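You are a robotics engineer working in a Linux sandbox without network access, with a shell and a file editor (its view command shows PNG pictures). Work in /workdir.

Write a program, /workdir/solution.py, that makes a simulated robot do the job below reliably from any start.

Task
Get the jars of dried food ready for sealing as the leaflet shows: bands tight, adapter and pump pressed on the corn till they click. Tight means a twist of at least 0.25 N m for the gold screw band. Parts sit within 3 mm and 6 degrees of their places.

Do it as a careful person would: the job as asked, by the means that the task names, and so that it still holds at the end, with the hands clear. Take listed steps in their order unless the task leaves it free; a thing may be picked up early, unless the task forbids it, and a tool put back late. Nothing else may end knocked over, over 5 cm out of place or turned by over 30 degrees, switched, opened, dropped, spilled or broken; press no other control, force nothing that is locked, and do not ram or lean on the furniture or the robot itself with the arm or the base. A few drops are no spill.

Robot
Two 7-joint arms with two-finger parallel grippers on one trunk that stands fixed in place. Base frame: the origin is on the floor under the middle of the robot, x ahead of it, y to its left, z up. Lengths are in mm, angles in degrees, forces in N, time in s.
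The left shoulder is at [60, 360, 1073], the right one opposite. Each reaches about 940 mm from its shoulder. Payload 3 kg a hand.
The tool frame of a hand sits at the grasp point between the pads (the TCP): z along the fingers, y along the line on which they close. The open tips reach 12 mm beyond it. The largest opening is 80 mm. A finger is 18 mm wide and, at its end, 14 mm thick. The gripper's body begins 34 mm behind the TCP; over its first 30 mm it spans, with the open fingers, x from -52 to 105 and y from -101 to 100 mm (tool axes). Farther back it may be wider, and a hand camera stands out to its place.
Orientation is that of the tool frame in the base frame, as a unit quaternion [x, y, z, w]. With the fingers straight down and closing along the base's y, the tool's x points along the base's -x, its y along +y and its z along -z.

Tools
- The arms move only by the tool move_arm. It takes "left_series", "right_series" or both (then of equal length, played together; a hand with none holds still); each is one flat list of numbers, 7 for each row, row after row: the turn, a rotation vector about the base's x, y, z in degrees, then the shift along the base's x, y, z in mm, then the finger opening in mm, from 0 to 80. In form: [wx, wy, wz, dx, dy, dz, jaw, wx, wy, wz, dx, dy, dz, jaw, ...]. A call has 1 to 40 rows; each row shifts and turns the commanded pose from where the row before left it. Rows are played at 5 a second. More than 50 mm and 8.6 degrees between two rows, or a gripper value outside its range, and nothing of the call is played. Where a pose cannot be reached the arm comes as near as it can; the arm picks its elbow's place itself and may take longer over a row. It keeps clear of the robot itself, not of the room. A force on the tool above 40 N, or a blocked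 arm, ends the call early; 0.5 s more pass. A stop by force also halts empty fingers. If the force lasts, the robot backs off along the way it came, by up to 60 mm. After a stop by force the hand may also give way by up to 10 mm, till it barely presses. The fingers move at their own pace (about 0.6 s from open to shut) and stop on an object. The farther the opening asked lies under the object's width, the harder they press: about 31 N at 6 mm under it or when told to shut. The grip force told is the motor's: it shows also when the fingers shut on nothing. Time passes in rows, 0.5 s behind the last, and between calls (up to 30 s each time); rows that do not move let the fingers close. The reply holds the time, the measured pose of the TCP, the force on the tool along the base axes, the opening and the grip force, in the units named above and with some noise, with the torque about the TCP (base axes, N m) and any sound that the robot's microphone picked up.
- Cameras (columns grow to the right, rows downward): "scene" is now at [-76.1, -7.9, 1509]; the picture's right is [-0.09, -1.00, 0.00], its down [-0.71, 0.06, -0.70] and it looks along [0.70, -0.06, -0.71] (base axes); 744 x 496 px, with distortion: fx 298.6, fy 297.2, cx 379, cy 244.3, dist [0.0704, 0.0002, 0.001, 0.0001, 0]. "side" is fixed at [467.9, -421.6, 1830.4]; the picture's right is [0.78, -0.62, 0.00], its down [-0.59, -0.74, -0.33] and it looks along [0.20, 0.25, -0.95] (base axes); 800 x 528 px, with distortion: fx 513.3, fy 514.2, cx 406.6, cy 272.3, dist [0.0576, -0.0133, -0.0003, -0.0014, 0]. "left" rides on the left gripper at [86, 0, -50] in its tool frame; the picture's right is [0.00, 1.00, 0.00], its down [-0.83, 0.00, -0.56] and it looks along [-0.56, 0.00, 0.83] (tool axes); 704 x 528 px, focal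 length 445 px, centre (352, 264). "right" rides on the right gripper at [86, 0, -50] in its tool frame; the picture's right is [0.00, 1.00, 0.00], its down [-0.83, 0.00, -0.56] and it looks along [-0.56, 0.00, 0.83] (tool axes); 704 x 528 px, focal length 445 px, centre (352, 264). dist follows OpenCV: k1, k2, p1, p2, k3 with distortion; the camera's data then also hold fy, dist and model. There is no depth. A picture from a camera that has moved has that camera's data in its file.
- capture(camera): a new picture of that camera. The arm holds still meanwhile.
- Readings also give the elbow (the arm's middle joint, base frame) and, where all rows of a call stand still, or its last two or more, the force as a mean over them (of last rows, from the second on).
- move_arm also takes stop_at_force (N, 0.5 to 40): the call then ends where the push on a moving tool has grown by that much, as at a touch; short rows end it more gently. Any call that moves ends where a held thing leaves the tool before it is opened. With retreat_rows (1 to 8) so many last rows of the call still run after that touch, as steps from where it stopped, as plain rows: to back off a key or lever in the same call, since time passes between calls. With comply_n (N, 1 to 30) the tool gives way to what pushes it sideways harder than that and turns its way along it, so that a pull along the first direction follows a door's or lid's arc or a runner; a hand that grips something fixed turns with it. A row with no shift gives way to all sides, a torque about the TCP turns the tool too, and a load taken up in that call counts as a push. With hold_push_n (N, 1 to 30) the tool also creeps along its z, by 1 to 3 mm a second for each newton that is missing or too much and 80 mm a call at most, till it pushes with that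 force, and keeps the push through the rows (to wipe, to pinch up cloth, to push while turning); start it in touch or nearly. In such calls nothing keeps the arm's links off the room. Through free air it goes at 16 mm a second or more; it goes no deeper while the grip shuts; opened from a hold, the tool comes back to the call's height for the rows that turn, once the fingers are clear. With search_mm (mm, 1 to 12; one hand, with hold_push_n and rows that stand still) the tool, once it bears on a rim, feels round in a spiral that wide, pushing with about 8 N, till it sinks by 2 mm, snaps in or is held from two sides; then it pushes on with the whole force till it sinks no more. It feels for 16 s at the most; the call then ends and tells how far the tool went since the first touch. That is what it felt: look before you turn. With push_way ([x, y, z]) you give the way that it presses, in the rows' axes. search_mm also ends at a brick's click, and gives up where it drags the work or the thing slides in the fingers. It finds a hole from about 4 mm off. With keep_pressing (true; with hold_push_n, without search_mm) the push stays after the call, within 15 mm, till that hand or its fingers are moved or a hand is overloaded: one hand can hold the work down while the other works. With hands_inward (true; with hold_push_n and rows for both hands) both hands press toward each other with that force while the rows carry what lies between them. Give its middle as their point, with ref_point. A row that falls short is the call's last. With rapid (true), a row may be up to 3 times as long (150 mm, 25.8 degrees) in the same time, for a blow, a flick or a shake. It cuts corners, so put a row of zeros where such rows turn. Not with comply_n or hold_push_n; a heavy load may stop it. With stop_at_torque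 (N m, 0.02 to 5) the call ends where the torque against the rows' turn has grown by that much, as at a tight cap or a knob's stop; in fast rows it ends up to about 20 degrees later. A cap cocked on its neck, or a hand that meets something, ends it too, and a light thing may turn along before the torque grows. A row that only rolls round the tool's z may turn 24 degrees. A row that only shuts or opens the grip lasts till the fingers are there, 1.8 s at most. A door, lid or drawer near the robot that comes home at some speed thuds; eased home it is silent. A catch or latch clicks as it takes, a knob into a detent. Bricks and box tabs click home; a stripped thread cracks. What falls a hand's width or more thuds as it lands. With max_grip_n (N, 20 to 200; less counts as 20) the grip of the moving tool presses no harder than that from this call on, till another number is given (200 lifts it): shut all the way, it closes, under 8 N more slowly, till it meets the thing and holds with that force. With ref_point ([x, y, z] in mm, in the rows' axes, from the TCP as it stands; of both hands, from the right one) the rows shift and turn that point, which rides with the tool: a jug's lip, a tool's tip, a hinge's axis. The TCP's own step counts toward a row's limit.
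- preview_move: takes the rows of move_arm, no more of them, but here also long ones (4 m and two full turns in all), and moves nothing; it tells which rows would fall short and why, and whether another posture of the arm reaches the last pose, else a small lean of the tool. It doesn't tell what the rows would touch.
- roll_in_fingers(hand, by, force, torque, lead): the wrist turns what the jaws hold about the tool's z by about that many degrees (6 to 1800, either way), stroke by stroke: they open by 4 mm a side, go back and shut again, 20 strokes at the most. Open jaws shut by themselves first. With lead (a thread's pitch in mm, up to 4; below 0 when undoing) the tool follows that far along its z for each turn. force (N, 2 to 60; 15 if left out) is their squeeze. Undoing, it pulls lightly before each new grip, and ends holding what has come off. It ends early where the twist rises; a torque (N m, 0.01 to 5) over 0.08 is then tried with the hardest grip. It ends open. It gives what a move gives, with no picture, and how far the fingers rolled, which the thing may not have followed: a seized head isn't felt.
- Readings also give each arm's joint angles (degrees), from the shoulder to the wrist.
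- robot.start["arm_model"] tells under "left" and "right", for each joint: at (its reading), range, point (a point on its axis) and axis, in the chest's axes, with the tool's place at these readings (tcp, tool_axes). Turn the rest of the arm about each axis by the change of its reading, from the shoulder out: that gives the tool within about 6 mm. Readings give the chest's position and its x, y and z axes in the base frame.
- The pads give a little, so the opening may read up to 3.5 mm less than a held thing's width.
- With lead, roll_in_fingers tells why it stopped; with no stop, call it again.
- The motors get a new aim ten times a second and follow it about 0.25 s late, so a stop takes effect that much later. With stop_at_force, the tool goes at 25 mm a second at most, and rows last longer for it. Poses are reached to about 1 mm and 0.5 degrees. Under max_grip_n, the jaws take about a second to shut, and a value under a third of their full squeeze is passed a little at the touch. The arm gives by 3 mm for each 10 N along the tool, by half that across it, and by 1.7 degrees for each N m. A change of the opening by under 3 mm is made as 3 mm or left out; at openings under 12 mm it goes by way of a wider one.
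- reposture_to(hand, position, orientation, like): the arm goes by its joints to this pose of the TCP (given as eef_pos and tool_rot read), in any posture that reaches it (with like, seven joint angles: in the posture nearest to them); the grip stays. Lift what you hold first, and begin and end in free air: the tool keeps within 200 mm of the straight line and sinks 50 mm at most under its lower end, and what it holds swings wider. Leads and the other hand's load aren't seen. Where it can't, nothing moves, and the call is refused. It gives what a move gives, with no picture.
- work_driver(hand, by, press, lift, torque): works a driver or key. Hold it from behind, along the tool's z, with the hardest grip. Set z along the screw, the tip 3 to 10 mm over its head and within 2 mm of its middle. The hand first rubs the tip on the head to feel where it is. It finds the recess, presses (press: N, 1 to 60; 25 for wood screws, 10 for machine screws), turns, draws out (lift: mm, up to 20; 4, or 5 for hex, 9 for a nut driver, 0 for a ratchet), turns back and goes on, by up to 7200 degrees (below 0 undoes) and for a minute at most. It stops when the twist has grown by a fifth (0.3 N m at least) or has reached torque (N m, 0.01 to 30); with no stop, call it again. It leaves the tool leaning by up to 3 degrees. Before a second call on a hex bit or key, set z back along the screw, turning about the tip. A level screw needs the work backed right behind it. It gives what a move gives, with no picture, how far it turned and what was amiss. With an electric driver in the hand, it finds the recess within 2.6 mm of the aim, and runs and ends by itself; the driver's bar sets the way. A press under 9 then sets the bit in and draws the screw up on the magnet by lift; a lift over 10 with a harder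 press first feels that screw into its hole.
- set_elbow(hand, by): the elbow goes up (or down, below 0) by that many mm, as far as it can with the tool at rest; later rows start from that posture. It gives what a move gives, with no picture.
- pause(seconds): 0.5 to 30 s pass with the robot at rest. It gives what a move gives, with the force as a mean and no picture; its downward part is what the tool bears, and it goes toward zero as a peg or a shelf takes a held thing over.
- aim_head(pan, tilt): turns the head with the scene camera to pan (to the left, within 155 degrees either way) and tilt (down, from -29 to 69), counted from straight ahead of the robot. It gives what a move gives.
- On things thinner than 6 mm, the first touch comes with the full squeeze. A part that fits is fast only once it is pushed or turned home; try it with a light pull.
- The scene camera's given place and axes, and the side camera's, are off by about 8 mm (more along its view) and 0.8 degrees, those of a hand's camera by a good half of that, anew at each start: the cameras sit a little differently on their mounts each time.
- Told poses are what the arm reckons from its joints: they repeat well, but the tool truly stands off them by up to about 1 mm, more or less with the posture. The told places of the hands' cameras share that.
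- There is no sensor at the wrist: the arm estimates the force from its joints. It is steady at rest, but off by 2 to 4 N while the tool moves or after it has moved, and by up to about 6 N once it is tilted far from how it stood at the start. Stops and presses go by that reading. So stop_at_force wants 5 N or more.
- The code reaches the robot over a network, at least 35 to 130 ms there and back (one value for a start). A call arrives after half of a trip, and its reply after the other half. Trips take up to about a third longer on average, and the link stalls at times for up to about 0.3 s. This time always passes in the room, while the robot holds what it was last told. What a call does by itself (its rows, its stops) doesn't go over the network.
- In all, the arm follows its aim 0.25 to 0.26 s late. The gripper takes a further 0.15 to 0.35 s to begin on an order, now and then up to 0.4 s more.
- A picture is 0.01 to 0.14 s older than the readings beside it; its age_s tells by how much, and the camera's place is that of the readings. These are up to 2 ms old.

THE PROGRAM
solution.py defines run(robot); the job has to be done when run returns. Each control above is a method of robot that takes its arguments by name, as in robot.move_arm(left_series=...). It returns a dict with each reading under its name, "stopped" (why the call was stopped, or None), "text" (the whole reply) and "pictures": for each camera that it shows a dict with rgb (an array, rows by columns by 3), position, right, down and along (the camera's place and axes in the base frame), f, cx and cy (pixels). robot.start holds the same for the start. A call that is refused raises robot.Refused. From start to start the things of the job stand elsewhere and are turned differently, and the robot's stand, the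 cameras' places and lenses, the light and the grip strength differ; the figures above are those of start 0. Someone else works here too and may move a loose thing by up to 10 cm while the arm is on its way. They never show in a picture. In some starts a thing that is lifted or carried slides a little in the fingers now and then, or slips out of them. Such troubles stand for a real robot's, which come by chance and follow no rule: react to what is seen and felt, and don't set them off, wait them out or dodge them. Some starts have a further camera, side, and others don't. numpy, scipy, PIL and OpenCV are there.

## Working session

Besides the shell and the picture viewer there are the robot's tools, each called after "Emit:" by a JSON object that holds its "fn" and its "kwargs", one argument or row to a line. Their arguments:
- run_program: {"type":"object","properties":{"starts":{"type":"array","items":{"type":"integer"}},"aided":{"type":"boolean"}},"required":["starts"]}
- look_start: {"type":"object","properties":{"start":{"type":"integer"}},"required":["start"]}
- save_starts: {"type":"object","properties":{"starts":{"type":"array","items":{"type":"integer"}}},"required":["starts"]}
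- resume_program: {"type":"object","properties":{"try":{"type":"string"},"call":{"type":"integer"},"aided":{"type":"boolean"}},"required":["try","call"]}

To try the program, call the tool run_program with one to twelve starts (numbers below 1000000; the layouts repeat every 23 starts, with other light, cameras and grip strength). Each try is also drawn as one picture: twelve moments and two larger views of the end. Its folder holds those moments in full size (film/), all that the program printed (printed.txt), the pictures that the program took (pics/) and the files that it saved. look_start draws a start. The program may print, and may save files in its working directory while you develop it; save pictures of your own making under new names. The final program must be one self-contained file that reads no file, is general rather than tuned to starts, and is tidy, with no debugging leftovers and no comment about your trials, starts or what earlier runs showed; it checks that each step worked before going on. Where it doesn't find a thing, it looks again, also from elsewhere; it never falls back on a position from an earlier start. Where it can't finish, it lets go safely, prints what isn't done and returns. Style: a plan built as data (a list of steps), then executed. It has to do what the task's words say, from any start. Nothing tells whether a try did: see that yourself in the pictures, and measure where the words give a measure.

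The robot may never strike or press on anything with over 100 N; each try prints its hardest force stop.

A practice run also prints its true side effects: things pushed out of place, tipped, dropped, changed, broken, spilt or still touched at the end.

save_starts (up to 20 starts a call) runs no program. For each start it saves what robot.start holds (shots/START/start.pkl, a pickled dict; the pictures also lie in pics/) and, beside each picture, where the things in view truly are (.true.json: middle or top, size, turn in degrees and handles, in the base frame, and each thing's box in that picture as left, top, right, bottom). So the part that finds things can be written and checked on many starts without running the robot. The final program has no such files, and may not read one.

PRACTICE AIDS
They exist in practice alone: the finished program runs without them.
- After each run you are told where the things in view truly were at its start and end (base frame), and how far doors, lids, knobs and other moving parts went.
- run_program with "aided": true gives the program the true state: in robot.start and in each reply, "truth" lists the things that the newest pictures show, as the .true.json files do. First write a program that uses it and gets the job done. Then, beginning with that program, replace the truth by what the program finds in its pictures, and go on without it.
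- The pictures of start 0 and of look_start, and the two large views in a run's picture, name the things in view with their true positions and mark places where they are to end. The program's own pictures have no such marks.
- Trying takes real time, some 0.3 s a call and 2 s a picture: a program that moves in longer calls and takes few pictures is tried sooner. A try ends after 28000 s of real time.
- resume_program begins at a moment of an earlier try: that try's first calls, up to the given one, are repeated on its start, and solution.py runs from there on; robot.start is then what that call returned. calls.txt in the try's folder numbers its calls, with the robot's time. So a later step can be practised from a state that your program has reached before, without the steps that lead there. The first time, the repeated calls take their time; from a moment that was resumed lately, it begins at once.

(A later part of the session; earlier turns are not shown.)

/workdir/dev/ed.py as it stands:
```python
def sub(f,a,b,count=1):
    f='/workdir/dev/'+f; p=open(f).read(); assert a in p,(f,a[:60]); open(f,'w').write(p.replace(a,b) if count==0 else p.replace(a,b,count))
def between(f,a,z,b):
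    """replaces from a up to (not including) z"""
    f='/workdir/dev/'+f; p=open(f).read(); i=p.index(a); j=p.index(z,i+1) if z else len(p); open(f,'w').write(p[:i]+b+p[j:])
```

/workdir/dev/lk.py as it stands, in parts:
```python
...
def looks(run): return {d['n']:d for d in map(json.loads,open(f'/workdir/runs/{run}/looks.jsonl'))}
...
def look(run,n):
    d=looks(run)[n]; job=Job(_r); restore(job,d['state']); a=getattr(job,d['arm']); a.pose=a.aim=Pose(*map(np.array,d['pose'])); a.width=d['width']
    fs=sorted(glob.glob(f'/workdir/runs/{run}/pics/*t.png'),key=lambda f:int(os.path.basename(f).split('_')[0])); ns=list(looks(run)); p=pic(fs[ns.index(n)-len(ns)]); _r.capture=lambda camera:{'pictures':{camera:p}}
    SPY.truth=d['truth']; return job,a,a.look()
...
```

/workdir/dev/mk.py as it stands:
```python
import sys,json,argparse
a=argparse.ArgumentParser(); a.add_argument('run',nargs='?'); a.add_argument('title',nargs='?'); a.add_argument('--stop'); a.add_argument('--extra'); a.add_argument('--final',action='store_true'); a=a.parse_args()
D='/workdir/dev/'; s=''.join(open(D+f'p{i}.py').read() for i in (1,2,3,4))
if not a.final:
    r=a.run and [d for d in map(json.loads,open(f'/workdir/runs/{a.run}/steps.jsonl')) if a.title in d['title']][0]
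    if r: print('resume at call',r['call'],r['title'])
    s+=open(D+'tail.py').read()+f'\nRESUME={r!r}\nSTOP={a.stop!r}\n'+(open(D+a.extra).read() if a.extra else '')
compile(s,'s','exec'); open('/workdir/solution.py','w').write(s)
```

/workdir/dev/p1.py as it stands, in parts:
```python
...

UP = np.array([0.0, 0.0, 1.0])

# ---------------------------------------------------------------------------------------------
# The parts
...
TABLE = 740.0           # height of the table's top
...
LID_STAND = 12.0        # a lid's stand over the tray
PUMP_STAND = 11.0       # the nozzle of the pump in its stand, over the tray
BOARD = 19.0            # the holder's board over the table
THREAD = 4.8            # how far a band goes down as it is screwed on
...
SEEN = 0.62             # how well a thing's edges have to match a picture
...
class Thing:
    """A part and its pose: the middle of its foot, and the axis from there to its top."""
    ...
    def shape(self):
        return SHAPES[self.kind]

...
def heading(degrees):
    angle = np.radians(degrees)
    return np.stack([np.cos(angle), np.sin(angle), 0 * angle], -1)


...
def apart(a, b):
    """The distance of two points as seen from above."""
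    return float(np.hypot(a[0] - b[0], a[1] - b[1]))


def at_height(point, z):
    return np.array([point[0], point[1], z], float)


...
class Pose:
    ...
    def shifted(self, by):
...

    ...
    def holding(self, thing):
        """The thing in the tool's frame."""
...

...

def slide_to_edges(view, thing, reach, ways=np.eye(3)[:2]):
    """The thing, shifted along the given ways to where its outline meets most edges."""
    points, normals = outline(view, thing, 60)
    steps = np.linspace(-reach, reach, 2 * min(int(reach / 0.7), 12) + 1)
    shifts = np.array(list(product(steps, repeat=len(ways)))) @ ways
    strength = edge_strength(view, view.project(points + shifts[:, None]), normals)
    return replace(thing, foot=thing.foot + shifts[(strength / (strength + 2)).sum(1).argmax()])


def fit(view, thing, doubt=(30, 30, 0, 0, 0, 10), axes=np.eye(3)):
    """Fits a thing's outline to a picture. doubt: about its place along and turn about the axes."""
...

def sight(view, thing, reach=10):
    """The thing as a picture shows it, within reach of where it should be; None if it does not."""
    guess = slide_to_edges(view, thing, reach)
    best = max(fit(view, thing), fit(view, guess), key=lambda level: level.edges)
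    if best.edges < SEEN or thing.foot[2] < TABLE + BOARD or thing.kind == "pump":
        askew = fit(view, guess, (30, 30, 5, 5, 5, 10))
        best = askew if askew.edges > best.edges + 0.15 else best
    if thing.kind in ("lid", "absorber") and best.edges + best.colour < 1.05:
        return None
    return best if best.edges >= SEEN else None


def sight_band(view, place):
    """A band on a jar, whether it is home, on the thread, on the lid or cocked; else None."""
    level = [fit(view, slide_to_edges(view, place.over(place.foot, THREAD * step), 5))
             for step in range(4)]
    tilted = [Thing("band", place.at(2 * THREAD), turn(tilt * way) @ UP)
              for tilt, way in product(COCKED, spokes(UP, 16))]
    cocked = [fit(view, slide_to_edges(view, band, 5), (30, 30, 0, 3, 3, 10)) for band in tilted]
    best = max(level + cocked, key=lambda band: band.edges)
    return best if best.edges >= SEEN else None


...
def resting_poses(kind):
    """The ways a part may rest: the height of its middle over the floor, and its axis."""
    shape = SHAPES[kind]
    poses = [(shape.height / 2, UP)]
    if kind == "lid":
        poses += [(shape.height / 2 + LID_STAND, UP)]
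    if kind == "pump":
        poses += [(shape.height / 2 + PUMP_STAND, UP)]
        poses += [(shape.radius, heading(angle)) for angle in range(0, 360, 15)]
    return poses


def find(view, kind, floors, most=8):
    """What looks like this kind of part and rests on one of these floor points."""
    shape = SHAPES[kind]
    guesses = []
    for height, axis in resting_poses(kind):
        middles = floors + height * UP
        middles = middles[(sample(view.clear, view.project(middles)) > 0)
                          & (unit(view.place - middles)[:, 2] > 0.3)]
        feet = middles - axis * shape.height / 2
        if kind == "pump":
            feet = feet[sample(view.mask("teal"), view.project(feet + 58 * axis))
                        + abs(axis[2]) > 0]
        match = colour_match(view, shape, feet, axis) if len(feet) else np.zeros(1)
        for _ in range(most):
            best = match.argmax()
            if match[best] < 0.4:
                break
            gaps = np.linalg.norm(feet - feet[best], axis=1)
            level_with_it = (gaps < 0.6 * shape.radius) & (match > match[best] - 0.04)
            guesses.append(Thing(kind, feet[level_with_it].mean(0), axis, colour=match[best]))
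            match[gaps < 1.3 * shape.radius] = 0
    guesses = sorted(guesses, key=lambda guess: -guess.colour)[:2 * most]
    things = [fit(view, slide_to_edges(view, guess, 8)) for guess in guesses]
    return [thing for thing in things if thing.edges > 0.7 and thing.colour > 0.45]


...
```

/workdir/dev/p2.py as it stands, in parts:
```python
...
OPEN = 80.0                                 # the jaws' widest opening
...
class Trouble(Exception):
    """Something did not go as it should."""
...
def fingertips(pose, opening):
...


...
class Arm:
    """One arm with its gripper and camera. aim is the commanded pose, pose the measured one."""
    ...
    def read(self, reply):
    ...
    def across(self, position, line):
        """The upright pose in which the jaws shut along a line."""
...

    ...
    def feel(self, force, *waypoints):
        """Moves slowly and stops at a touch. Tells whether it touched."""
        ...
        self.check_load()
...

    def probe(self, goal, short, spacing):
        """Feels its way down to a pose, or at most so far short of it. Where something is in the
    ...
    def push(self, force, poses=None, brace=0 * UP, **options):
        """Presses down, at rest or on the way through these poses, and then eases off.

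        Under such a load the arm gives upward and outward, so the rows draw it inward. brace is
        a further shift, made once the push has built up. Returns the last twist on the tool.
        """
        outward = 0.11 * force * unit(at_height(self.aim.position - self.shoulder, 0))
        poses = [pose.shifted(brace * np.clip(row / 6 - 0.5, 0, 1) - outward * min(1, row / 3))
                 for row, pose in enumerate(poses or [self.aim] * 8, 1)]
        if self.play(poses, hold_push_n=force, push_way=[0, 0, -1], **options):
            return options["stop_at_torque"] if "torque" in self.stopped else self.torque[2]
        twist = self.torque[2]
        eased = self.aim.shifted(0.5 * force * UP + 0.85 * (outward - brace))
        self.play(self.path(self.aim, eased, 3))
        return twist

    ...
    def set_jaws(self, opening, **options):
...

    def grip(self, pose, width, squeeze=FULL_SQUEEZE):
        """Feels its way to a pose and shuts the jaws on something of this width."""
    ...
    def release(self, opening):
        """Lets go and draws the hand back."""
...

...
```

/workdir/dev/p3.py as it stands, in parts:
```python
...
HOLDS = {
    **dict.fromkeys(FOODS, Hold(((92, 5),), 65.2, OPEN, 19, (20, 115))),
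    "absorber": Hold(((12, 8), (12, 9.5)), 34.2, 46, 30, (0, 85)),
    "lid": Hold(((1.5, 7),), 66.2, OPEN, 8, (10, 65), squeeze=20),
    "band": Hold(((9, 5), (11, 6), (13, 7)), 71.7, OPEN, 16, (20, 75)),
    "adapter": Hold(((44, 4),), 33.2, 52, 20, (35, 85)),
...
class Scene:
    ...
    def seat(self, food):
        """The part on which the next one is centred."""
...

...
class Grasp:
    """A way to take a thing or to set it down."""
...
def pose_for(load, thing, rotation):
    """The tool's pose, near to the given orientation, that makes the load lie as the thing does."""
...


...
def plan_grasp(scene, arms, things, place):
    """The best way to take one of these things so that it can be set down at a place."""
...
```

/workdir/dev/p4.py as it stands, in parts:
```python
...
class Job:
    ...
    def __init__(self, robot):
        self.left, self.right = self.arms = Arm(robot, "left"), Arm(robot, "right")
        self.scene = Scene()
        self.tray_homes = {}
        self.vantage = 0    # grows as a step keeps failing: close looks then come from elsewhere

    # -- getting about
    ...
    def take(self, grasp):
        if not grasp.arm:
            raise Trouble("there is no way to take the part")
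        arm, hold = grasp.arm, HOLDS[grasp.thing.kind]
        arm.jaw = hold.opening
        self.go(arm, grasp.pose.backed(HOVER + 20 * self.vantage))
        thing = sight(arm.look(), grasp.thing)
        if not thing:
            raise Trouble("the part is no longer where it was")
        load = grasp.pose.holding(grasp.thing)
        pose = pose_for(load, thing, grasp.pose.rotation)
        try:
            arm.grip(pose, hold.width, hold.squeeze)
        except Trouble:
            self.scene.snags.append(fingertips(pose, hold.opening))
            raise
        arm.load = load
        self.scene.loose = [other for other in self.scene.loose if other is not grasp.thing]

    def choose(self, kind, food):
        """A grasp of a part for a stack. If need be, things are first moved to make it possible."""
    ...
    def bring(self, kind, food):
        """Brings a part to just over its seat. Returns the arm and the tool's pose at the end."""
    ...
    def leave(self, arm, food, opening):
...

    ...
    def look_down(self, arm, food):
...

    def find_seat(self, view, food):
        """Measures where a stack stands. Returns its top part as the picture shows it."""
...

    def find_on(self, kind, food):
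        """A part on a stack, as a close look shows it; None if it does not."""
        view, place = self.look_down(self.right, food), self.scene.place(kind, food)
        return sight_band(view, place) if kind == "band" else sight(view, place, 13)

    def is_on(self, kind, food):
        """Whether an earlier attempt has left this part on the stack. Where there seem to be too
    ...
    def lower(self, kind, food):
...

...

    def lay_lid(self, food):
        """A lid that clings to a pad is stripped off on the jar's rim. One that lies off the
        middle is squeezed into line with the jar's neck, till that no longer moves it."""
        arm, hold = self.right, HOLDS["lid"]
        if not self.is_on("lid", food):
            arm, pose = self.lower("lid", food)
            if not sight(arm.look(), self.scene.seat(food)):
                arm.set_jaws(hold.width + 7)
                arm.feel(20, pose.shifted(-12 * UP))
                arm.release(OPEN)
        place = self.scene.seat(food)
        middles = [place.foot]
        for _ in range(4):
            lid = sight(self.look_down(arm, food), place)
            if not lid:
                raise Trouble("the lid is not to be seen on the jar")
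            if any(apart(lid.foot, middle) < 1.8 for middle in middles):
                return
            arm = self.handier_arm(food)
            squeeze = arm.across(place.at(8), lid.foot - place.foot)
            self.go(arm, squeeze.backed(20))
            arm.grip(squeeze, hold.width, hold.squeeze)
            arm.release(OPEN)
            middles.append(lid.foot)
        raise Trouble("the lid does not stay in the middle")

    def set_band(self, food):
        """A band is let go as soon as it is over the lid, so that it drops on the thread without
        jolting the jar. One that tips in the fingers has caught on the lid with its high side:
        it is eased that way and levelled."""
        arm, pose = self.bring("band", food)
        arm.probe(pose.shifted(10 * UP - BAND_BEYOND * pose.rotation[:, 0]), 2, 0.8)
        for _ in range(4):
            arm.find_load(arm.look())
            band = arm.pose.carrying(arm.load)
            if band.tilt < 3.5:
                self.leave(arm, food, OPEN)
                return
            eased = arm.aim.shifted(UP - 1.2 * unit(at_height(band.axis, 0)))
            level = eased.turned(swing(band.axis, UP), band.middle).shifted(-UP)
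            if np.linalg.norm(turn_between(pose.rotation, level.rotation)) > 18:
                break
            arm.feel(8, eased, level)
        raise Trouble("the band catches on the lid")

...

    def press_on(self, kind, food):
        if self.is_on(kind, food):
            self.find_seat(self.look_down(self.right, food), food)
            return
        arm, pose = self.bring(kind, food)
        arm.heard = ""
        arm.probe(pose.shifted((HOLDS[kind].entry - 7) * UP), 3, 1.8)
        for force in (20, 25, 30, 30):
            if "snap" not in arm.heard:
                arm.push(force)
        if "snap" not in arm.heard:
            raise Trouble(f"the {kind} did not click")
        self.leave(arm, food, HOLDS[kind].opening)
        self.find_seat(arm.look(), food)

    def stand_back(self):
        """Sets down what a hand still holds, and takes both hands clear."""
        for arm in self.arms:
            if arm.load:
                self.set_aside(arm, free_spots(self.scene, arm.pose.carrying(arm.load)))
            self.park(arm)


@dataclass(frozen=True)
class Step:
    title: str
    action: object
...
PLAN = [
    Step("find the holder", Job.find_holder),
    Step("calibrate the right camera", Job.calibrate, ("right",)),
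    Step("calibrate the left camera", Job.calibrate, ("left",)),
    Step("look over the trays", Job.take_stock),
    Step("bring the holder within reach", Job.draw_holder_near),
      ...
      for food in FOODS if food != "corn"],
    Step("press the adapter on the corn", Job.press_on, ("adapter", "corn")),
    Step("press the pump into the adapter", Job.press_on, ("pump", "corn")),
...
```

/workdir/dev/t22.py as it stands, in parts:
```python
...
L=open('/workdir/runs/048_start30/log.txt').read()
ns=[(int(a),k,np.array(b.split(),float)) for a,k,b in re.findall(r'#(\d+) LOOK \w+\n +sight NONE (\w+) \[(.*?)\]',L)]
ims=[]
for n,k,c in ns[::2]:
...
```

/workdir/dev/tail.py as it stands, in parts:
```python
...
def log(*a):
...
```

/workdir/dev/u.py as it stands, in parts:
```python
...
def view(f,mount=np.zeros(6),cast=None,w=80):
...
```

View /workdir/dev/a.png

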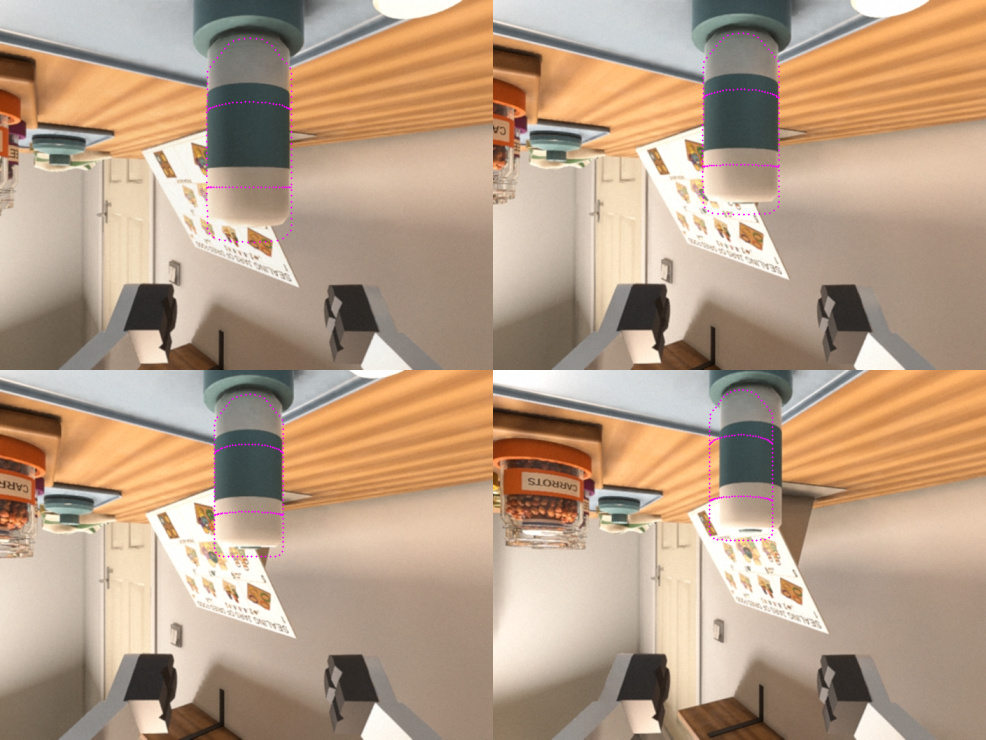

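```bash
cd /workdir/runs; for r in 029_start7 033_start10 037_start11 041_start11 041_start13 041_start14 048_start30 048_start33; do echo "$r: $(grep -m1 'survey left' $r/log.txt | grep -o 'pump[^@]*')  $(grep -m1 'sight pump' $r/log.txt | sed 's/  */ /g' | cut -c1-100)"; done; cd ../dev; cat > t23.py <<'E'
from lk import *
for run in ('048_start30','048_start33','041_start11','041_start13','041_start14','029_start7'):
    L=looks(run); res=[]
    st=[d for d in map(json.loads,open(f'/workdir/runs/{run}/steps.jsonl'))]
    a,b=[s for s in st if 'look over' in s['title']][0],[s for s in st if 'within reach' in s['title']][0]
    job,_,_=look(run,[n for n in L if n>b['call']][0]); p=[t for t in job.scene.loose if t.kind=='pump'][0]; s=[t for t in job.scene.loose if t.kind=='stand']
    V=[look(run,n)[2] for n in L if a['call']<n<=b['call'] and L[n]['arm']=='left'][:4]
    print(run,p.foot,[t.foot for t in s])
    for z in (0,2,4,8,11):
        f=[fit(v,slide_to_edges(v,Thing('pump',at_height(p.foot,744.4+z)),8)) for v in V]
        print('   ',z,np.round([t.edges for t in f],2)*100,'spread %.1f'%np.std([t.foot[:2] for t in f],0).sum(),np.mean([t.foot[:2] for t in f],0))
E
python t23.py
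```

```text
029_start7: pump1.2[848.7 255.1 805.4]   sight pump [851.4 258.3 801.9] tilt 0.8@-17 e0.86 c0.91 moved [-1.3 6.9 -3.5]
033_start10: pump1.0[905.3 107.4 794.4]   sight pump [901.3 108.6 794.7] tilt 1.0@-22 e1.05 c0.91 moved [-3.2 0.8 0.3]
037_start11: pump1.1[850.4 355.4 794.4]  
041_start11: pump1.0[850.7 355.7 794.4]   sight pump [850.1 356.2 797.3] tilt 0.1@90 e0.82 c0.89 moved [-0.4 0.1 2.9]
041_start13: pump1.0[902.2 121.8 794.4]   sight pump [898.4 122.8 797.5] tilt 0.6@162 e0.92 c0.97 moved [-3.4 1.1 3.1]
041_start14: pump0.9[853.4 214.4 794.4]   sight pump [853.1 216.3 797.6] tilt 0.3@120 e0.92 c0.92 moved [-0.3 1.9 3.2]
048_start30: pump1.2[852.1 259.  805.4]  
048_start33: pump1.0[904.8 106.7 794.4]   sight pump [900.5 109.1 794.7] tilt 1.0@-31 e1.00 c0.91 moved [-4.3 2.4 0.3]
048_start30 [852.1 259.  755.4] [array([853.1, 254.4, 744.4])]
    0 [86. 91. 91. 69.] spread 4.4 [857.1 254.3]
    2 [92. 95. 95. 70.] spread 3.1 [855.8 254.5]
    4 [107.  99. 104.  71.] spread 1.9 [854.5 254.8]
    8 [123. 115. 124.  71.] spread 2.8 [851.8 255.3]
    11 [117. 119. 123.  67.] spread 4.6 [850.  255.7]
048_start33 [904.8 106.7 744.4] [array([848.3,  98.1, 744.4])]
    0 [ 94. 100.  99.  11.] spread 3.5 [902.5 107.6]
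    2 [ 96. 102. 103.  11.] spread 2.4 [900.9 107.9]
    4 [103. 106. 109.  10.] spread 2.0 [899.3 108.2]
    8 [121. 121. 125.  10.] spread 4.0 [896.  108.9]
    11 [111.  45. 105.  10.] spread 6.3 [895.9 108.8]
041_start11 [850.7 355.7 744.4] [array([797.4, 185.5, 744.4])]
    0 [101. 108. 104.  30.] spread 2.1 [850.2 356.6]
    2 [104. 107. 109.  29.] spread 1.6 [849.  355.8]
    4 [105. 105. 109.  29.] spread 2.3 [847.8 355. ]
    8 [130. 102.  96.  29.] spread 4.8 [845.4 353.4]
    11 [129.  98.  73.  29.] spread 6.7 [843.7 352.2]
041_start13 [902.2 121.8 744.4] [array([848.3, 134.4, 744.4])]
    0 [89. 98. 97.  8.] spread 3.2 [899.8 122.2]
    2 [ 94. 100.  99.   8.] spread 2.2 [898.3 122.7]
    4 [106. 104. 106.   8.] spread 1.9 [896.7 123.1]
    8 [120. 116. 119.   8.] spread 3.8 [893.5 124. ]
    11 [109.  44. 110.   8.] spread 6.2 [893.5 124. ]
041_start14 [853.4 214.4 744.4] [array([811.8, 189.3, 744.4])]
    0 [88. 93. 93. 82.] spread 2.8 [854.2 215.6]
    2 [103.  96. 109.  85.] spread 1.6 [852.8 215.8]
    4 [112. 102. 114.  83.] spread 1.6 [851.4 215.9]
    8 [115. 120. 121.  81.] spread 3.8 [848.9 216.2]
    11 [110. 120. 102.  76.] spread 5.6 [847.2 216.5]
029_start7 [848.7 255.1 755.4] [array([853.3, 254.5, 744.4])]
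    0 [86. 95. 88. 78.] spread 4.5 [857.7 253.9]
    2 [92. 99. 93. 79.] spread 3.2 [856.3 254.2]
    4 [110. 102. 103.  77.] spread 1.9 [855.  254.4]
    8 [123. 114. 124.  75.] spread 2.8 [852.3 255. ]
    11 [121. 121. 124.  74.] spread 4.6 [850.5 255.3]
```

```bash
cd /workdir/dev; python - <<'E'
import json
for l in open('/workdir/runs/048_start44/looks.jsonl'):
    d=json.loads(l); t=[q for q in d['truth'] if 'pump' in q['name']]
    if t: last=t[0]
print({k:v for k,v in last.items() if k in('centre','size','tilt')})
from ed import *
sub('p1.py','''PUMP_STAND = 11.0       # the nozzle of the pump in its stand, over the tray
''','''PUMP_STAND = 4.0        # the foot of the upright pump over the tray, in its stand or beside it
''')
between('p1.py','''    poses = [(shape.height / 2, UP)]''','''def find(view''','''    rises = {"lid": (0, LID_STAND), "pump": (PUMP_STAND,)}.get(kind, (0,))
    poses = [(shape.height / 2 + rise, UP) for rise in rises]
    if kind == "pump":
        poses += [(shape.radius, heading(angle)) for angle in range(0, 360, 15)]
    return poses


''')
sub('p1.py','''    guess = slide_to_edges(view, thing, reach)
    best = max(fit(view, thing)''','''    guess = slide_to_edges(view, thing, reach, view.axes[:2] if thing.kind == "pump" else LEVEL)
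    best = max(fit(view, thing)''')
sub('p1.py','ways=np.eye(3)[:2]','ways=LEVEL')
sub('p1.py','''UP = np.array([0.0, 0.0, 1.0])
''','''UP = np.array([0.0, 0.0, 1.0])
LEVEL = np.eye(3)[:2]
''')
E
cat > t24.py <<'E'
from lk import *
import re
def s2(view,thing,ways,reach=10):
    guess = slide_to_edges(view, thing, reach,ways)
    best = max(fit(view, thing), fit(view, guess), key=lambda level: level.edges)
    askew = fit(view, guess, (30, 30, 5, 5, 5, 10))
    return askew if askew.edges > best.edges + 0.15 else best
for f in sorted(glob.glob('/workdir/runs/04[1-8]*/log.txt'))+['/workdir/runs/029_start7/log.txt']:
    run=f.split('/')[-2]
    if run[:3] in('044','047'): continue
    for a,c in re.findall(r'#(\d+) LOOK \w+\n +sight (?:NONE )?pump \[(.*?)\]',open(f).read())[:4]:
        c=np.array(c.split(),float)
        if c[2]>900: continue
        try: job,arm,v=look(run,int(a))
        except Exception as e: print(run,'skip'); break
        t=[t for t in job.scene.loose if t.kind=='pump'][0]
        if t.axis[2]>.5: t=replace(t,foot=at_height(t.foot,748.4))
        A,B=s2(v,t,LEVEL),s2(v,t,v.axes[:2])
        if t.axis[2]>.5 or abs(A.edges-B.edges)>.08 or np.linalg.norm(A.middle-B.middle)>1.5 or A.edges<.8: print(run,a,'up' if t.axis[2]>.5 else '',A.middle,'%.2f'%A.edges,B.middle-A.middle,'%.2f'%B.edges)
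E
python t24.py
```

```text
Traceback (most recent call last):
  File "<stdin>", line 5, in <module>
NameError: name 'last' is not defined. Did you mean: 'list'?
Traceback (most recent call last):
  File "/workdir/dev/t24.py", line 18, in <module>
    A,B=s2(v,t,LEVEL),s2(v,t,v.axes[:2])
               ^^^^^
NameError: name 'LEVEL' is not defined. Did you mean: 'LEVELS'?
```

```bash
cd /workdir/dev; python - <<'E'
from ed import *
sub('p1.py','''PUMP_STAND = 11.0       # the nozzle of the pump in its stand, over the tray
''','''PUMP_STAND = 4.0        # the foot of the upright pump over the tray, in its stand or beside it
''')
between('p1.py','''    poses = [(shape.height / 2, UP)]''','''def find(view''','''    rises = {"lid": (0, LID_STAND), "pump": (PUMP_STAND,)}.get(kind, (0,))
    poses = [(shape.height / 2 + rise, UP) for rise in rises]
    if kind == "pump":
        poses += [(shape.radius, heading(angle)) for angle in range(0, 360, 15)]
    return poses


''')
sub('p1.py','''    guess = slide_to_edges(view, thing, reach)
    best = max(fit(view, thing)''','''    guess = slide_to_edges(view, thing, reach, view.axes[:2] if thing.kind == "pump" else FLAT)
    best = max(fit(view, thing)''')
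sub('p1.py','ways=np.eye(3)[:2]','ways=FLAT')
sub('p1.py','''UP = np.array([0.0, 0.0, 1.0])
''','''UP = np.array([0.0, 0.0, 1.0])
FLAT = np.eye(3)[:2]
''')
E
sed -i 's/LEVEL/FLAT/' t24.py; python t24.py
```

```text
041_start11 384 up [847.6 358.8 798.4] 0.72 [ 3.1 -3.3 -1.4] 0.85
041_start13 430 up [896.1 123.5 798.4] 0.82 [ 2.3 -0.7 -0.9] 0.91
041_start14 372 up [851.8 218.1 798.4] 0.84 [ 1.8 -2.5 -1.4] 0.89
041_start15 445  [880.7 253.6 760.2] 0.77 [ 0.4 -0.5 -1.4] 0.74
041_start16 391  [872.4 170.4 764.6] 0.70 [0. 0. 0.] 0.70
042_start19 457  [847.1 244.2 764.6] 0.66 [-3.2 -1.  -0.5] 0.98
042_start19 486  [829.9 308.5 764.9] 1.03 [-0.2 -0.1 -0.1] 0.94
043_start17 454  [849.1 206.2 760.2] 0.78 [ 0.7 -0.8 -2. ] 0.71
045_start17 417  [890.7 210.2 760.2] 0.89 [ 0.6 -0.4 -0.9] 0.80
046_start24 369  [818.4 155.7 763.8] 1.14 [-0.   0.4 -0. ] 1.00
046_start26 383  [807.1 133.9 764.6] 0.92 [ 1.  -0.7 -1.9] 0.85
046_start28 395  [858.  335.4 764.6] 0.59 [0. 0. 0.] 0.59
046_start28 419  [843.2 335.3 764.6] 0.80 [-0.  0.  0.] 0.79
046_start28 428  [678.  280.6 764.6] 1.10 [0.1 0.5 1.1] 0.98
048_start30 168 up [853.6 256.3 796.1] 1.08 [ 0.1 -0.1 -0.1] 1.08
048_start30 193 up [853.7 257.5 796.4] 1.05 [-0.3  0.4  0.4] 0.97
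048_start30 217 up [853.9 256.8 796.6] 1.05 [ 0. -0. -0.] 1.05
048_start30 243 up [853.9 256.8 796. ] 1.06 [-0.1  0.1  0.1] 1.05
048_start33 380 up [897.1 111.1 798.4] 0.65 [ 3.4 -2.  -3.7] 0.99
029_start7 402 up [855.6 255.  799.8] 0.97 [ 0.5 -0.6 -0.7] 0.92
```

```bash
cd /workdir/dev; python - <<'E'
from ed import *
between('p1.py','def sight(view','def sight_band','''def sharpest(things):
    return max(things, key=lambda thing: thing.edges)


def sight(view, thing, reach=10):
    """The thing as a picture shows it, within reach of where it should be; None if it does not."""
    guesses = [slide_to_edges(view, thing, reach)]
    best = sharpest(fit(view, guess) for guess in [thing] + guesses)
    if thing.kind == "pump":
        guesses.append(slide_to_edges(view, thing, reach, view.axes[:2]))
    if best.edges < SEEN or thing.foot[2] < TABLE + BOARD or thing.kind == "pump":
        askew = sharpest(fit(view, guess, (30, 30, 5, 5, 5, 10)) for guess in guesses)
        best = askew if askew.edges > best.edges + 0.15 else best
    if thing.kind in ("lid", "absorber") and best.edges + best.colour < 1.05:
        return None
    return best if best.edges >= SEEN else None


''')
sub('p1.py','max(level + cocked, key=lambda band: band.edges)','sharpest(level + cocked)')
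sub('p4.py','''        thing = sight(arm.look(), grasp.thing)
        if not thing:
            raise Trouble("the part is no longer where it was")
        load = grasp.pose.holding(grasp.thing)
        pose = pose_for(load, thing, grasp.pose.rotation)
        try:
            arm.grip(pose, hold.width, hold.squeeze)
        except Trouble:
            self.scene.snags.append(fingertips(pose, hold.opening))
            raise
''','''        thing, load = sight(arm.look(), grasp.thing), grasp.pose.holding(grasp.thing)
        try:
            if not thing:
                raise Trouble(f"the {load.kind} is not to be seen where it was")
            arm.grip(pose_for(load, thing, grasp.pose.rotation), hold.width, hold.squeeze)
        except Trouble:
            self.scene.snags.append(fingertips(grasp.pose, hold.opening))
            raise
''')
between('p4.py','    def lay_lid(self','    def set_band(self','''    def lay_lid(self, food):
        """A lid that clings to a pad is stripped off on the jar's rim. One that then lies off the
        middle is laid on anew."""
        for _ in range(4):
            if self.is_on("lid", food):
                self.lift_lid(food)
            arm, pose = self.lower("lid", food)
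            place = self.scene.seat(food)
            lid = sight(arm.look(), place)
            if lid and apart(lid.foot, place.foot) < 1.8:
                return
            if not lid:
                arm.set_jaws(HOLDS["lid"].width + 7)
                arm.feel(20, pose.shifted(-12 * UP))
                arm.release(OPEN)
        raise Trouble("the lid does not stay in the middle")

    def lift_lid(self, food):
        """Takes a lid off its jar with the very ends of the fingers, clear of the neck."""
        arm, lid = self.right, self.find_on("lid", food)
        if not lid:
            raise Trouble("the lid is not to be seen on the jar")
        line = np.cross(UP, lid.foot - self.scene.seat(food).foot)
        self.take(Grasp(0, arm, lid, arm.across(lid.middle + 9.5 * UP, line)))
        self.scene.stacks[food].pop()

''')
sub('p4.py','sight(view, place, 13)','sight(view, place, 13) or sight(view, place, 26)')
sub('p4.py','''        return sight_band(view, place) if kind == "band" else sight(view, place, 13) or sight(view, place, 26)
''','''        if kind == "band":
            return sight_band(view, place)
        return sight(view, place, 13) or sight(view, place, 26)
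''')
E
cat > x9.py <<'E'

ATTEMPTS=2
def note(food):
    T=SPY.r.capture(camera='right').get('truth') or []
    j=[t for t in T if t['name'].endswith('dried '+food)][0]
    o={t['name'].split()[-1][:3]:np.subtract(t['centre'],j['centre']) for t in T if t is not j and apart(t['centre'],j['centre'])<35}
    return complex(*o['abs'][:2]),o.get('lid')
def experiment(job):
    food='corn'; probe=Arm.probe; S={'e':None,'n':0}; rng=np.random.default_rng()
    def pr(a,goal,*r):
        S['n']+=1
        if S['e'] is not None: goal=goal.shifted(S['e']); S['e']=None
        probe(a,goal,*r)
    Arm.probe=pr; last=note(food)[0]
    for d in (3,5,5,6,8,15):
        S['e']=d*heading(rng.uniform(0,360)); S['n']=0; log('TRIAL',d)
        try: job.lay_lid(food); t=''
        except Trouble as e: t=str(e)
        b,lid=note(food); print(d,'n%d'%S['n'],t,'lid',None if lid is None else '%.0f'%np.hypot(*lid[:2]),'a%.0f'%abs(b-last),end=' | '); last=b
    Arm.probe=probe
def traced(job):
    play=Arm.play; S={'l':note('corn')[0]}
    def pl(a,poses,**k):
        r=play(a,poses,**k)
        if apart(a.pose.position,job.scene.seat('corn').foot)<10:
            b=note('corn')[0]; print('%s%.0f:%.0f'%('P' if 'hold_push_n' in k else 'z',a.pose.position[2],abs(b-S['l'])),end=' '); S['l']=b
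        return r
    Arm.play=pl; job.press_on('adapter','corn'); Arm.play=play
PLAN[5:]=[s for s in PLAN[5:13] if 'corn' in s.title]+[Step('lay a lid on the corn',experiment),Step('press the adapter',traced)]
E
python mk.py --extra x9.py
```

```text
(no output)
```

Emit:
{"fn": "run_program", "kwargs": {
  "starts": [45,32,30,43],
  "aided": true
}}

```text
start 45: the program ran to its end; ended at 470 s after 270 calls; force stops 0; side effects: none; picture: runs/049_start45/film.png
truly, at the start (base frame, mm): jar holder middle [821.0, -160.0, 758.0], turned -176.0 degrees; jar of dried corn middle [641.0, 35.0, 793.0], turned -90.0 degrees; oxygen absorber middle [645.0, 223.0, 752.0], turned 82.0 degrees; gold jar lid middle [621.0, -374.0, 758.0], turned -86.0 degrees; jar of dried peas middle [641.0, 135.0, 793.0], turned -90.0 degrees; oxygen absorber middle [700.0, 240.0, 752.0], turned -90.0 degrees; gold jar lid middle [628.0, -473.0, 758.0], turned -86.0 degrees; jar of dried carrots middle [745.0, 35.0, 793.0], turned -90.0 degrees; oxygen absorber middle [759.0, 253.0, 752.0], turned -10.0 degrees; gold jar lid middle [724.0, -366.0, 758.0], turned -86.0 degrees; jar of dried beets middle [745.0, 135.0, 793.0], turned -90.0 degrees; oxygen absorber middle [873.0, 252.0, 752.0], turned 110.0 degrees; gold jar lid middle [732.0, -465.0, 758.0], turned -86.0 degrees; gold screw band middle [636.0, -573.0, 753.0], turned -86.0 degrees; gold screw band middle [740.0, -565.0, 753.0], turned -86.0 degrees; gold screw band middle [860.0, -511.0, 753.0], turned -137.0 degrees
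truly, at the end (base frame, mm): jar holder middle [646.0, -149.0, 758.0], turned -177.0 degrees; jar of dried corn middle [586.0, -99.0, 808.0], turned -128.0 degrees; oxygen absorber middle [645.0, 223.0, 752.0], turned 82.0 degrees; gold jar lid middle [621.0, -374.0, 758.0], turned -86.0 degrees; jar of dried peas middle [641.0, 135.0, 793.0], turned -90.0 degrees; oxygen absorber middle [588.0, -100.0, 835.0], turned -68.0 degrees; gold jar lid middle [628.0, -473.0, 758.0], turned -86.0 degrees; jar of dried carrots middle [745.0, 35.0, 793.0], turned -90.0 degrees; oxygen absorber middle [759.0, 253.0, 752.0], turned -10.0 degrees; gold jar lid middle [724.0, -366.0, 758.0], turned -86.0 degrees; jar of dried beets middle [745.0, 135.0, 793.0], turned -90.0 degrees; oxygen absorber middle [873.0, 252.0, 752.0], turned 110.0 degrees; gold jar lid middle [586.0, -99.0, 857.0], turned -100.0 degrees; gold screw band middle [636.0, -573.0, 753.0], turned -86.0 degrees; gold screw band middle [740.0, -565.0, 753.0], turned -86.0 degrees; gold screw band middle [860.0, -511.0, 753.0], turned -137.0 degrees
3 n1  lid 0 a2 | 5 n2  lid 1 a0 | 5 n1  lid 0 a1 | 6 n1  lid 0 a0 | 8 n2  lid 0 a1 | 15 n2  lid 1 a3 | press the adapter: the adapter is not to be seen where it was
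z915:0 z915:0 z901:0 z901:0 P893:0 P893:0 z893:1 z893:1 P889:1 P889:1 z889:1 z889:1 z888:1 z888:1 z953:0 z953:0 The jars are ready for sealing.

start 32: the program ran to its end; ended at 543 s after 337 calls; force stops 2, the hardest at 60 N; side effects: sealing adapter is still touched; picture: runs/049_start32/film.png
truly, at the start (base frame, mm): jar holder middle [729.0, 35.0, 758.0], turned -100.0 degrees; jar of dried corn middle [604.0, 238.0, 793.0], turned -89.0 degrees; oxygen absorber middle [596.0, 462.0, 752.0], turned 77.0 degrees; gold jar lid middle [574.0, -177.0, 758.0], turned -88.0 degrees; jar of dried peas middle [614.0, 339.0, 793.0], turned -98.0 degrees; oxygen absorber middle [665.0, 428.0, 752.0], turned 136.0 degrees; gold jar lid middle [577.0, -277.0, 758.0], turned -88.0 degrees; jar of dried carrots middle [708.0, 240.0, 793.0], turned -89.0 degrees; oxygen absorber middle [737.0, 475.0, 752.0], turned 97.0 degrees; gold jar lid middle [678.0, -173.0, 758.0], turned -88.0 degrees; jar of dried beets middle [705.0, 340.0, 793.0], turned -89.0 degrees; oxygen absorber middle [829.0, 431.0, 752.0], turned 153.0 degrees; gold jar lid middle [681.0, -273.0, 758.0], turned -88.0 degrees; gold screw band middle [581.0, -377.0, 753.0], turned -88.0 degrees; gold screw band middle [685.0, -373.0, 753.0], turned -88.0 degrees; gold screw band middle [783.0, -310.0, 753.0], turned -46.0 degrees
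truly, at the end (base frame, mm): jar holder middle [705.0, 27.0, 758.0], turned -99.0 degrees; jar of dried corn middle [771.0, -209.0, 793.0], turned -132.0 degrees; oxygen absorber middle [764.0, -218.0, 820.0], turned 76.0 degrees; gold jar lid middle [574.0, -177.0, 758.0], turned -88.0 degrees; jar of dried peas middle [614.0, 339.0, 793.0], turned -98.0 degrees; oxygen absorber middle [665.0, 428.0, 752.0], turned 136.0 degrees; gold jar lid middle [577.0, -277.0, 758.0], turned -88.0 degrees; jar of dried carrots middle [708.0, 240.0, 793.0], turned -89.0 degrees; oxygen absorber middle [737.0, 475.0, 752.0], turned 97.0 degrees; gold jar lid middle [678.0, -173.0, 758.0], turned -88.0 degrees; jar of dried beets middle [705.0, 340.0, 793.0], turned -89.0 degrees; oxygen absorber middle [829.0, 431.0, 752.0], turned 153.0 degrees; gold jar lid middle [771.0, -210.0, 842.0], turned -165.0 degrees; gold screw band middle [581.0, -377.0, 753.0], turned -88.0 degrees; gold screw band middle [685.0, -373.0, 753.0], turned -88.0 degrees; gold screw band middle [783.0, -310.0, 753.0], turned -46.0 degrees
3 n2  lid 0 a1 | 5 n1  lid 0 a0 | 5 n2  lid 0 a0 | 6 n2  lid 1 a1 | 8 n2  lid 1 a0 | 15 n1 the lid is not to be seen on the jar lid 12 a1 | z914:0 z905:1 z906:0 z904:0 z907:0 z904:0 z906:0 z904:0 z906:0 z906:0 z907:0 z906:0 z907:0 z904:1 z906:0 z905:0 z907:0 z904:0 z903:0 z903:0 P893:5 z893:1 P893:1 z893:1 P893:1 z893:0 P893:1 z893:0 press the adapter: the adapter did not click
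press the adapter: the lid is not where it should be
take the hands clear: the right arm was stopped: stopped in row 13 (right hand): the force on the tool passed its limit at 60 N (the readings are from after the stop); the commanded pose is now the measured one
take the hands clear: the right arm was stopped: stopped in row 15 (right hand): the force on the tool passed its limit at 52 N (the readings are from after the stop); the commanded pose is now the measured one
Not done: press the adapter; take the hands clear

start 30: the program ran to its end; ended at 427 s after 256 calls; force stops 0; side effects: none; picture: runs/049_start30/film.png
truly, at the start (base frame, mm): jar holder middle [729.0, -15.0, 758.0], turned -84.0 degrees; jar of dried corn middle [656.0, 214.0, 793.0], turned 98.0 degrees; oxygen absorber middle [603.0, 429.0, 752.0], turned -6.0 degrees; gold jar lid middle [651.0, -216.0, 758.0], turned -90.0 degrees; jar of dried peas middle [646.0, 317.0, 793.0], turned 43.0 degrees; oxygen absorber middle [673.0, 406.0, 752.0], turned -102.0 degrees; gold jar lid middle [650.0, -316.0, 758.0], turned -90.0 degrees; jar of dried carrots middle [753.0, 201.0, 793.0], turned -88.0 degrees; oxygen absorber middle [770.0, 407.0, 752.0], turned -88.0 degrees; gold jar lid middle [755.0, -217.0, 758.0], turned -90.0 degrees; jar of dried beets middle [749.0, 301.0, 793.0], turned -88.0 degrees; oxygen absorber middle [882.0, 325.0, 752.0], turned -136.0 degrees; gold jar lid middle [754.0, -317.0, 758.0], turned -90.0 degrees; gold screw band middle [650.0, -416.0, 753.0], turned -90.0 degrees; gold screw band middle [754.0, -417.0, 753.0], turned -90.0 degrees; gold screw band middle [858.0, -418.0, 753.0], turned -90.0 degrees
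truly, at the end (base frame, mm): jar holder middle [681.0, -21.0, 758.0], turned -84.0 degrees; jar of dried corn middle [633.0, -85.0, 808.0], turned 70.0 degrees; oxygen absorber middle [603.0, 429.0, 752.0], turned -6.0 degrees; gold jar lid middle [651.0, -216.0, 758.0], turned -90.0 degrees; jar of dried peas middle [646.0, 317.0, 793.0], turned 43.0 degrees; oxygen absorber middle [673.0, 406.0, 752.0], turned -102.0 degrees; gold jar lid middle [650.0, -316.0, 758.0], turned -90.0 degrees; jar of dried carrots middle [753.0, 201.0, 793.0], turned -88.0 degrees; oxygen absorber middle [635.0, -86.0, 835.0], turned -65.0 degrees; gold jar lid middle [755.0, -217.0, 758.0], turned -90.0 degrees; jar of dried beets middle [749.0, 301.0, 793.0], turned -88.0 degrees; oxygen absorber middle [882.0, 325.0, 752.0], turned -136.0 degrees; gold jar lid middle [634.0, -85.0, 857.0], turned 56.0 degrees; gold screw band middle [650.0, -416.0, 753.0], turned -90.0 degrees; gold screw band middle [754.0, -417.0, 753.0], turned -90.0 degrees; gold screw band middle [858.0, -418.0, 753.0], turned -90.0 degrees
3 n1  lid 0 a0 | 5 n1  lid 0 a1 | 5 n2  lid 1 a0 | 6 n2  lid 0 a0 | 8 n2  lid 0 a0 | 15 n2  lid 0 a2 | z912:0 z899:1 P891:0 z891:0 P886:0 z886:1 z886:0 The jars are ready for sealing.

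start 43: the program ran to its end; ended at 410 s after 246 calls; force stops 0; side effects: none; picture: runs/049_start43/film.png
truly, at the start (base frame, mm): jar holder middle [712.0, -120.0, 758.0], turned -7.0 degrees; jar of dried corn middle [535.0, 71.0, 793.0], turned -109.0 degrees; oxygen absorber middle [530.0, 290.0, 752.0], turned -90.0 degrees; gold jar lid middle [541.0, -325.0, 758.0], turned -90.0 degrees; jar of dried peas middle [533.0, 200.0, 793.0], turned -46.0 degrees; oxygen absorber middle [588.0, 311.0, 752.0], turned 167.0 degrees; gold jar lid middle [541.0, -425.0, 758.0], turned -90.0 degrees; jar of dried carrots middle [645.0, 85.0, 793.0], turned -90.0 degrees; oxygen absorber middle [722.0, 218.0, 752.0], turned 169.0 degrees; gold jar lid middle [645.0, -325.0, 758.0], turned -90.0 degrees; jar of dried beets middle [645.0, 185.0, 793.0], turned -90.0 degrees; oxygen absorber middle [742.0, 301.0, 752.0], turned -116.0 degrees; gold jar lid middle [645.0, -425.0, 758.0], turned -90.0 degrees; gold screw band middle [541.0, -525.0, 753.0], turned -90.0 degrees; gold screw band middle [645.0, -525.0, 753.0], turned -90.0 degrees; gold screw band middle [746.0, -451.0, 753.0], turned -139.0 degrees
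truly, at the end (base frame, mm): jar holder middle [673.0, -118.0, 758.0], turned -6.0 degrees; jar of dried corn middle [724.0, -180.0, 808.0], turned -96.0 degrees; oxygen absorber middle [530.0, 290.0, 752.0], turned -90.0 degrees; gold jar lid middle [541.0, -325.0, 758.0], turned -90.0 degrees; jar of dried peas middle [533.0, 200.0, 793.0], turned -46.0 degrees; oxygen absorber middle [588.0, 311.0, 752.0], turned 167.0 degrees; gold jar lid middle [541.0, -425.0, 758.0], turned -90.0 degrees; jar of dried carrots middle [645.0, 85.0, 793.0], turned -90.0 degrees; oxygen absorber middle [722.0, 218.0, 752.0], turned 169.0 degrees; gold jar lid middle [645.0, -325.0, 758.0], turned -90.0 degrees; jar of dried beets middle [645.0, 185.0, 793.0], turned -90.0 degrees; oxygen absorber middle [727.0, -184.0, 835.0], turned -70.0 degrees; gold jar lid middle [724.0, -181.0, 857.0], turned -134.0 degrees; gold screw band middle [541.0, -525.0, 753.0], turned -90.0 degrees; gold screw band middle [645.0, -525.0, 753.0], turned -90.0 degrees; gold screw band middle [746.0, -451.0, 753.0], turned -139.0 degrees
3 n1  lid 1 a1 | 5 n1  lid 0 a0 | 5 n2  lid 1 a1 | 6 n2  lid 0 a1 | 8 n2  lid 1 a2 | 15 n2  lid 0 a7 | z916:0 z902:1 P894:0 z894:0 P889:0 z889:0 z889:0 z952:0 The jars are ready for sealing.
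```

```bash
cd /workdir/dev; python - <<'E'
from ed import *
between('p4.py','    def press_on(self','    def stand_back(self','''    def press_on(self, kind, food):
        """A part that has not clicked is let go all the same, for it would lift the jar. The next
        attempt grips it afresh where it sits."""
        if kind not in self.clicked:
            if self.is_on(kind, food):
                part = self.scene.seat(food)
                arm = self.take(plan_grasp(self.scene, self.arms, [part], part))
                self.scene.stacks[food].pop()
            else:
                arm, pose = self.bring(kind, food)
                arm.probe(pose.shifted((HOLDS[kind].entry - 7) * UP), 3, 1.8)
            arm.heard = ""
            for force in (20, 25, 30, 30):
                arm.push(force)
                if "snap" in arm.heard:
                    self.clicked.add(kind)
                    break
            self.leave(arm, food, HOLDS[kind].opening)
            view = arm.look()
        else:
            view = self.look_down(self.right, food)
        self.find_seat(view, food)
        if kind not in self.clicked:
            raise Trouble(f"the {kind} did not click")

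''')
sub('p4.py','''        self.tray_homes = {}
''','''        self.tray_homes = {}
        self.clicked = set()
''')
sub('p4.py','''if other is not grasp.thing]
''','''if other is not grasp.thing]
        return arm
''')
E
grep -l "stop_at_force=6.*snap" ../runs/*/log.txt; python ad.py 037 | awk '{print $1,$3}' > /tmp/ad.txt; python - <<'E'
import re,numpy as np
R=[]
for l in open('/tmp/ad.txt'):
    run,d=l.split(); L=open(f'/workdir/runs/{run}/log.txt').read(); s=L[L.index('== press the adapter'):L.index('== press the pump')]; s=s[s.rfind(' load '):]
    rows=[(np.array(m[2].split(),float),m[3].split(),m[1]) for m in re.finditer(r'move\d+ (\S*?=\d+)[^\n\[]*\[(.*?)\] F \[(.*?)\]',s)]
    e=re.search(r'sight lid.*?err \[(.*?)\]',s); lid=np.array(re.search(r'sight lid \[(.*?)\]',s)[1].split(),float); ad=re.search(r'sight adapter \[(.*?)\]',s)
    R.append((float(d),run[:3]+'_'+run[9:],'T' if 'TOUCH' in s else '-',' '.join('%.0f(%s)'%(p[2]-880,','.join(F)) for p,F,_ in rows),'tilt',re.search(r'tilt ([\d.]+)',s)[1],'dxy %.1f'%np.linalg.norm((rows[-1][0]-rows[0][0])[:2])))
for r in sorted(R,reverse=True)[:7]+sorted(R)[:7]: print(*r)
E
```

```text
4.1 048_32 - 23(0,-1,0) 14(-2,0,19) 10(1,0,23) tilt 0.1 dxy 0.3
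3.0 043_20 - 20(1,0,1) 12(0,0,19) 8(0,0,23) tilt 0.3 dxy 0.2
2.2 041_13 - 21(0,2,2) 13(0,2,20) 9(1,1,24) tilt 0.7 dxy 0.7
2.2 037_8 - 22(1,-2,2) 14(1,-2,20) 9(3,-2,24) tilt 0.1 dxy 0.7
2.0 046_25 - 20(2,0,0) 12(-1,-1,19) 7(3,-2,23) tilt 0.3 dxy 0.5
2.0 043_21 - 22(0,1,0) 14(-1,0,19) 10(0,-2,24) tilt 0.6 dxy 0.8
1.4 048_29 - 20(0,-2,-1) 8(-2,-2,15) tilt 0.1 dxy 0.2
0.0 037_4 - 23(-1,1,0) 14(-2,-2,19) 9(-2,-3,23) tilt 0.4 dxy 0.6
0.0 042_19 - 22(3,-1,1) 14(0,-2,19) 10(1,-2,24) tilt 0.3 dxy 0.5
0.0 043_17 - 20(0,0,2) 13(-1,-2,20) 8(0,-2,24) tilt 0.4 dxy 0.6
0.0 045_17 - 20(0,0,1) 12(-2,-2,19) 7(-2,-3,23) tilt 0.2 dxy 0.3
0.0 046_23 - 22(1,1,2) 15(0,0,18) 10(1,2,22) tilt 1.0 dxy 0.4
0.0 048_31 - 23(-1,1,2) 14(-1,2,19) 9(0,0,24) tilt 0.8 dxy 0.9
0.0 048_33 - 20(1,1,1) 8(1,0,14) tilt 0.3 dxy 0.4
```

```bash
cd /workdir/dev; python mk.py
```

```text
(no output)
```

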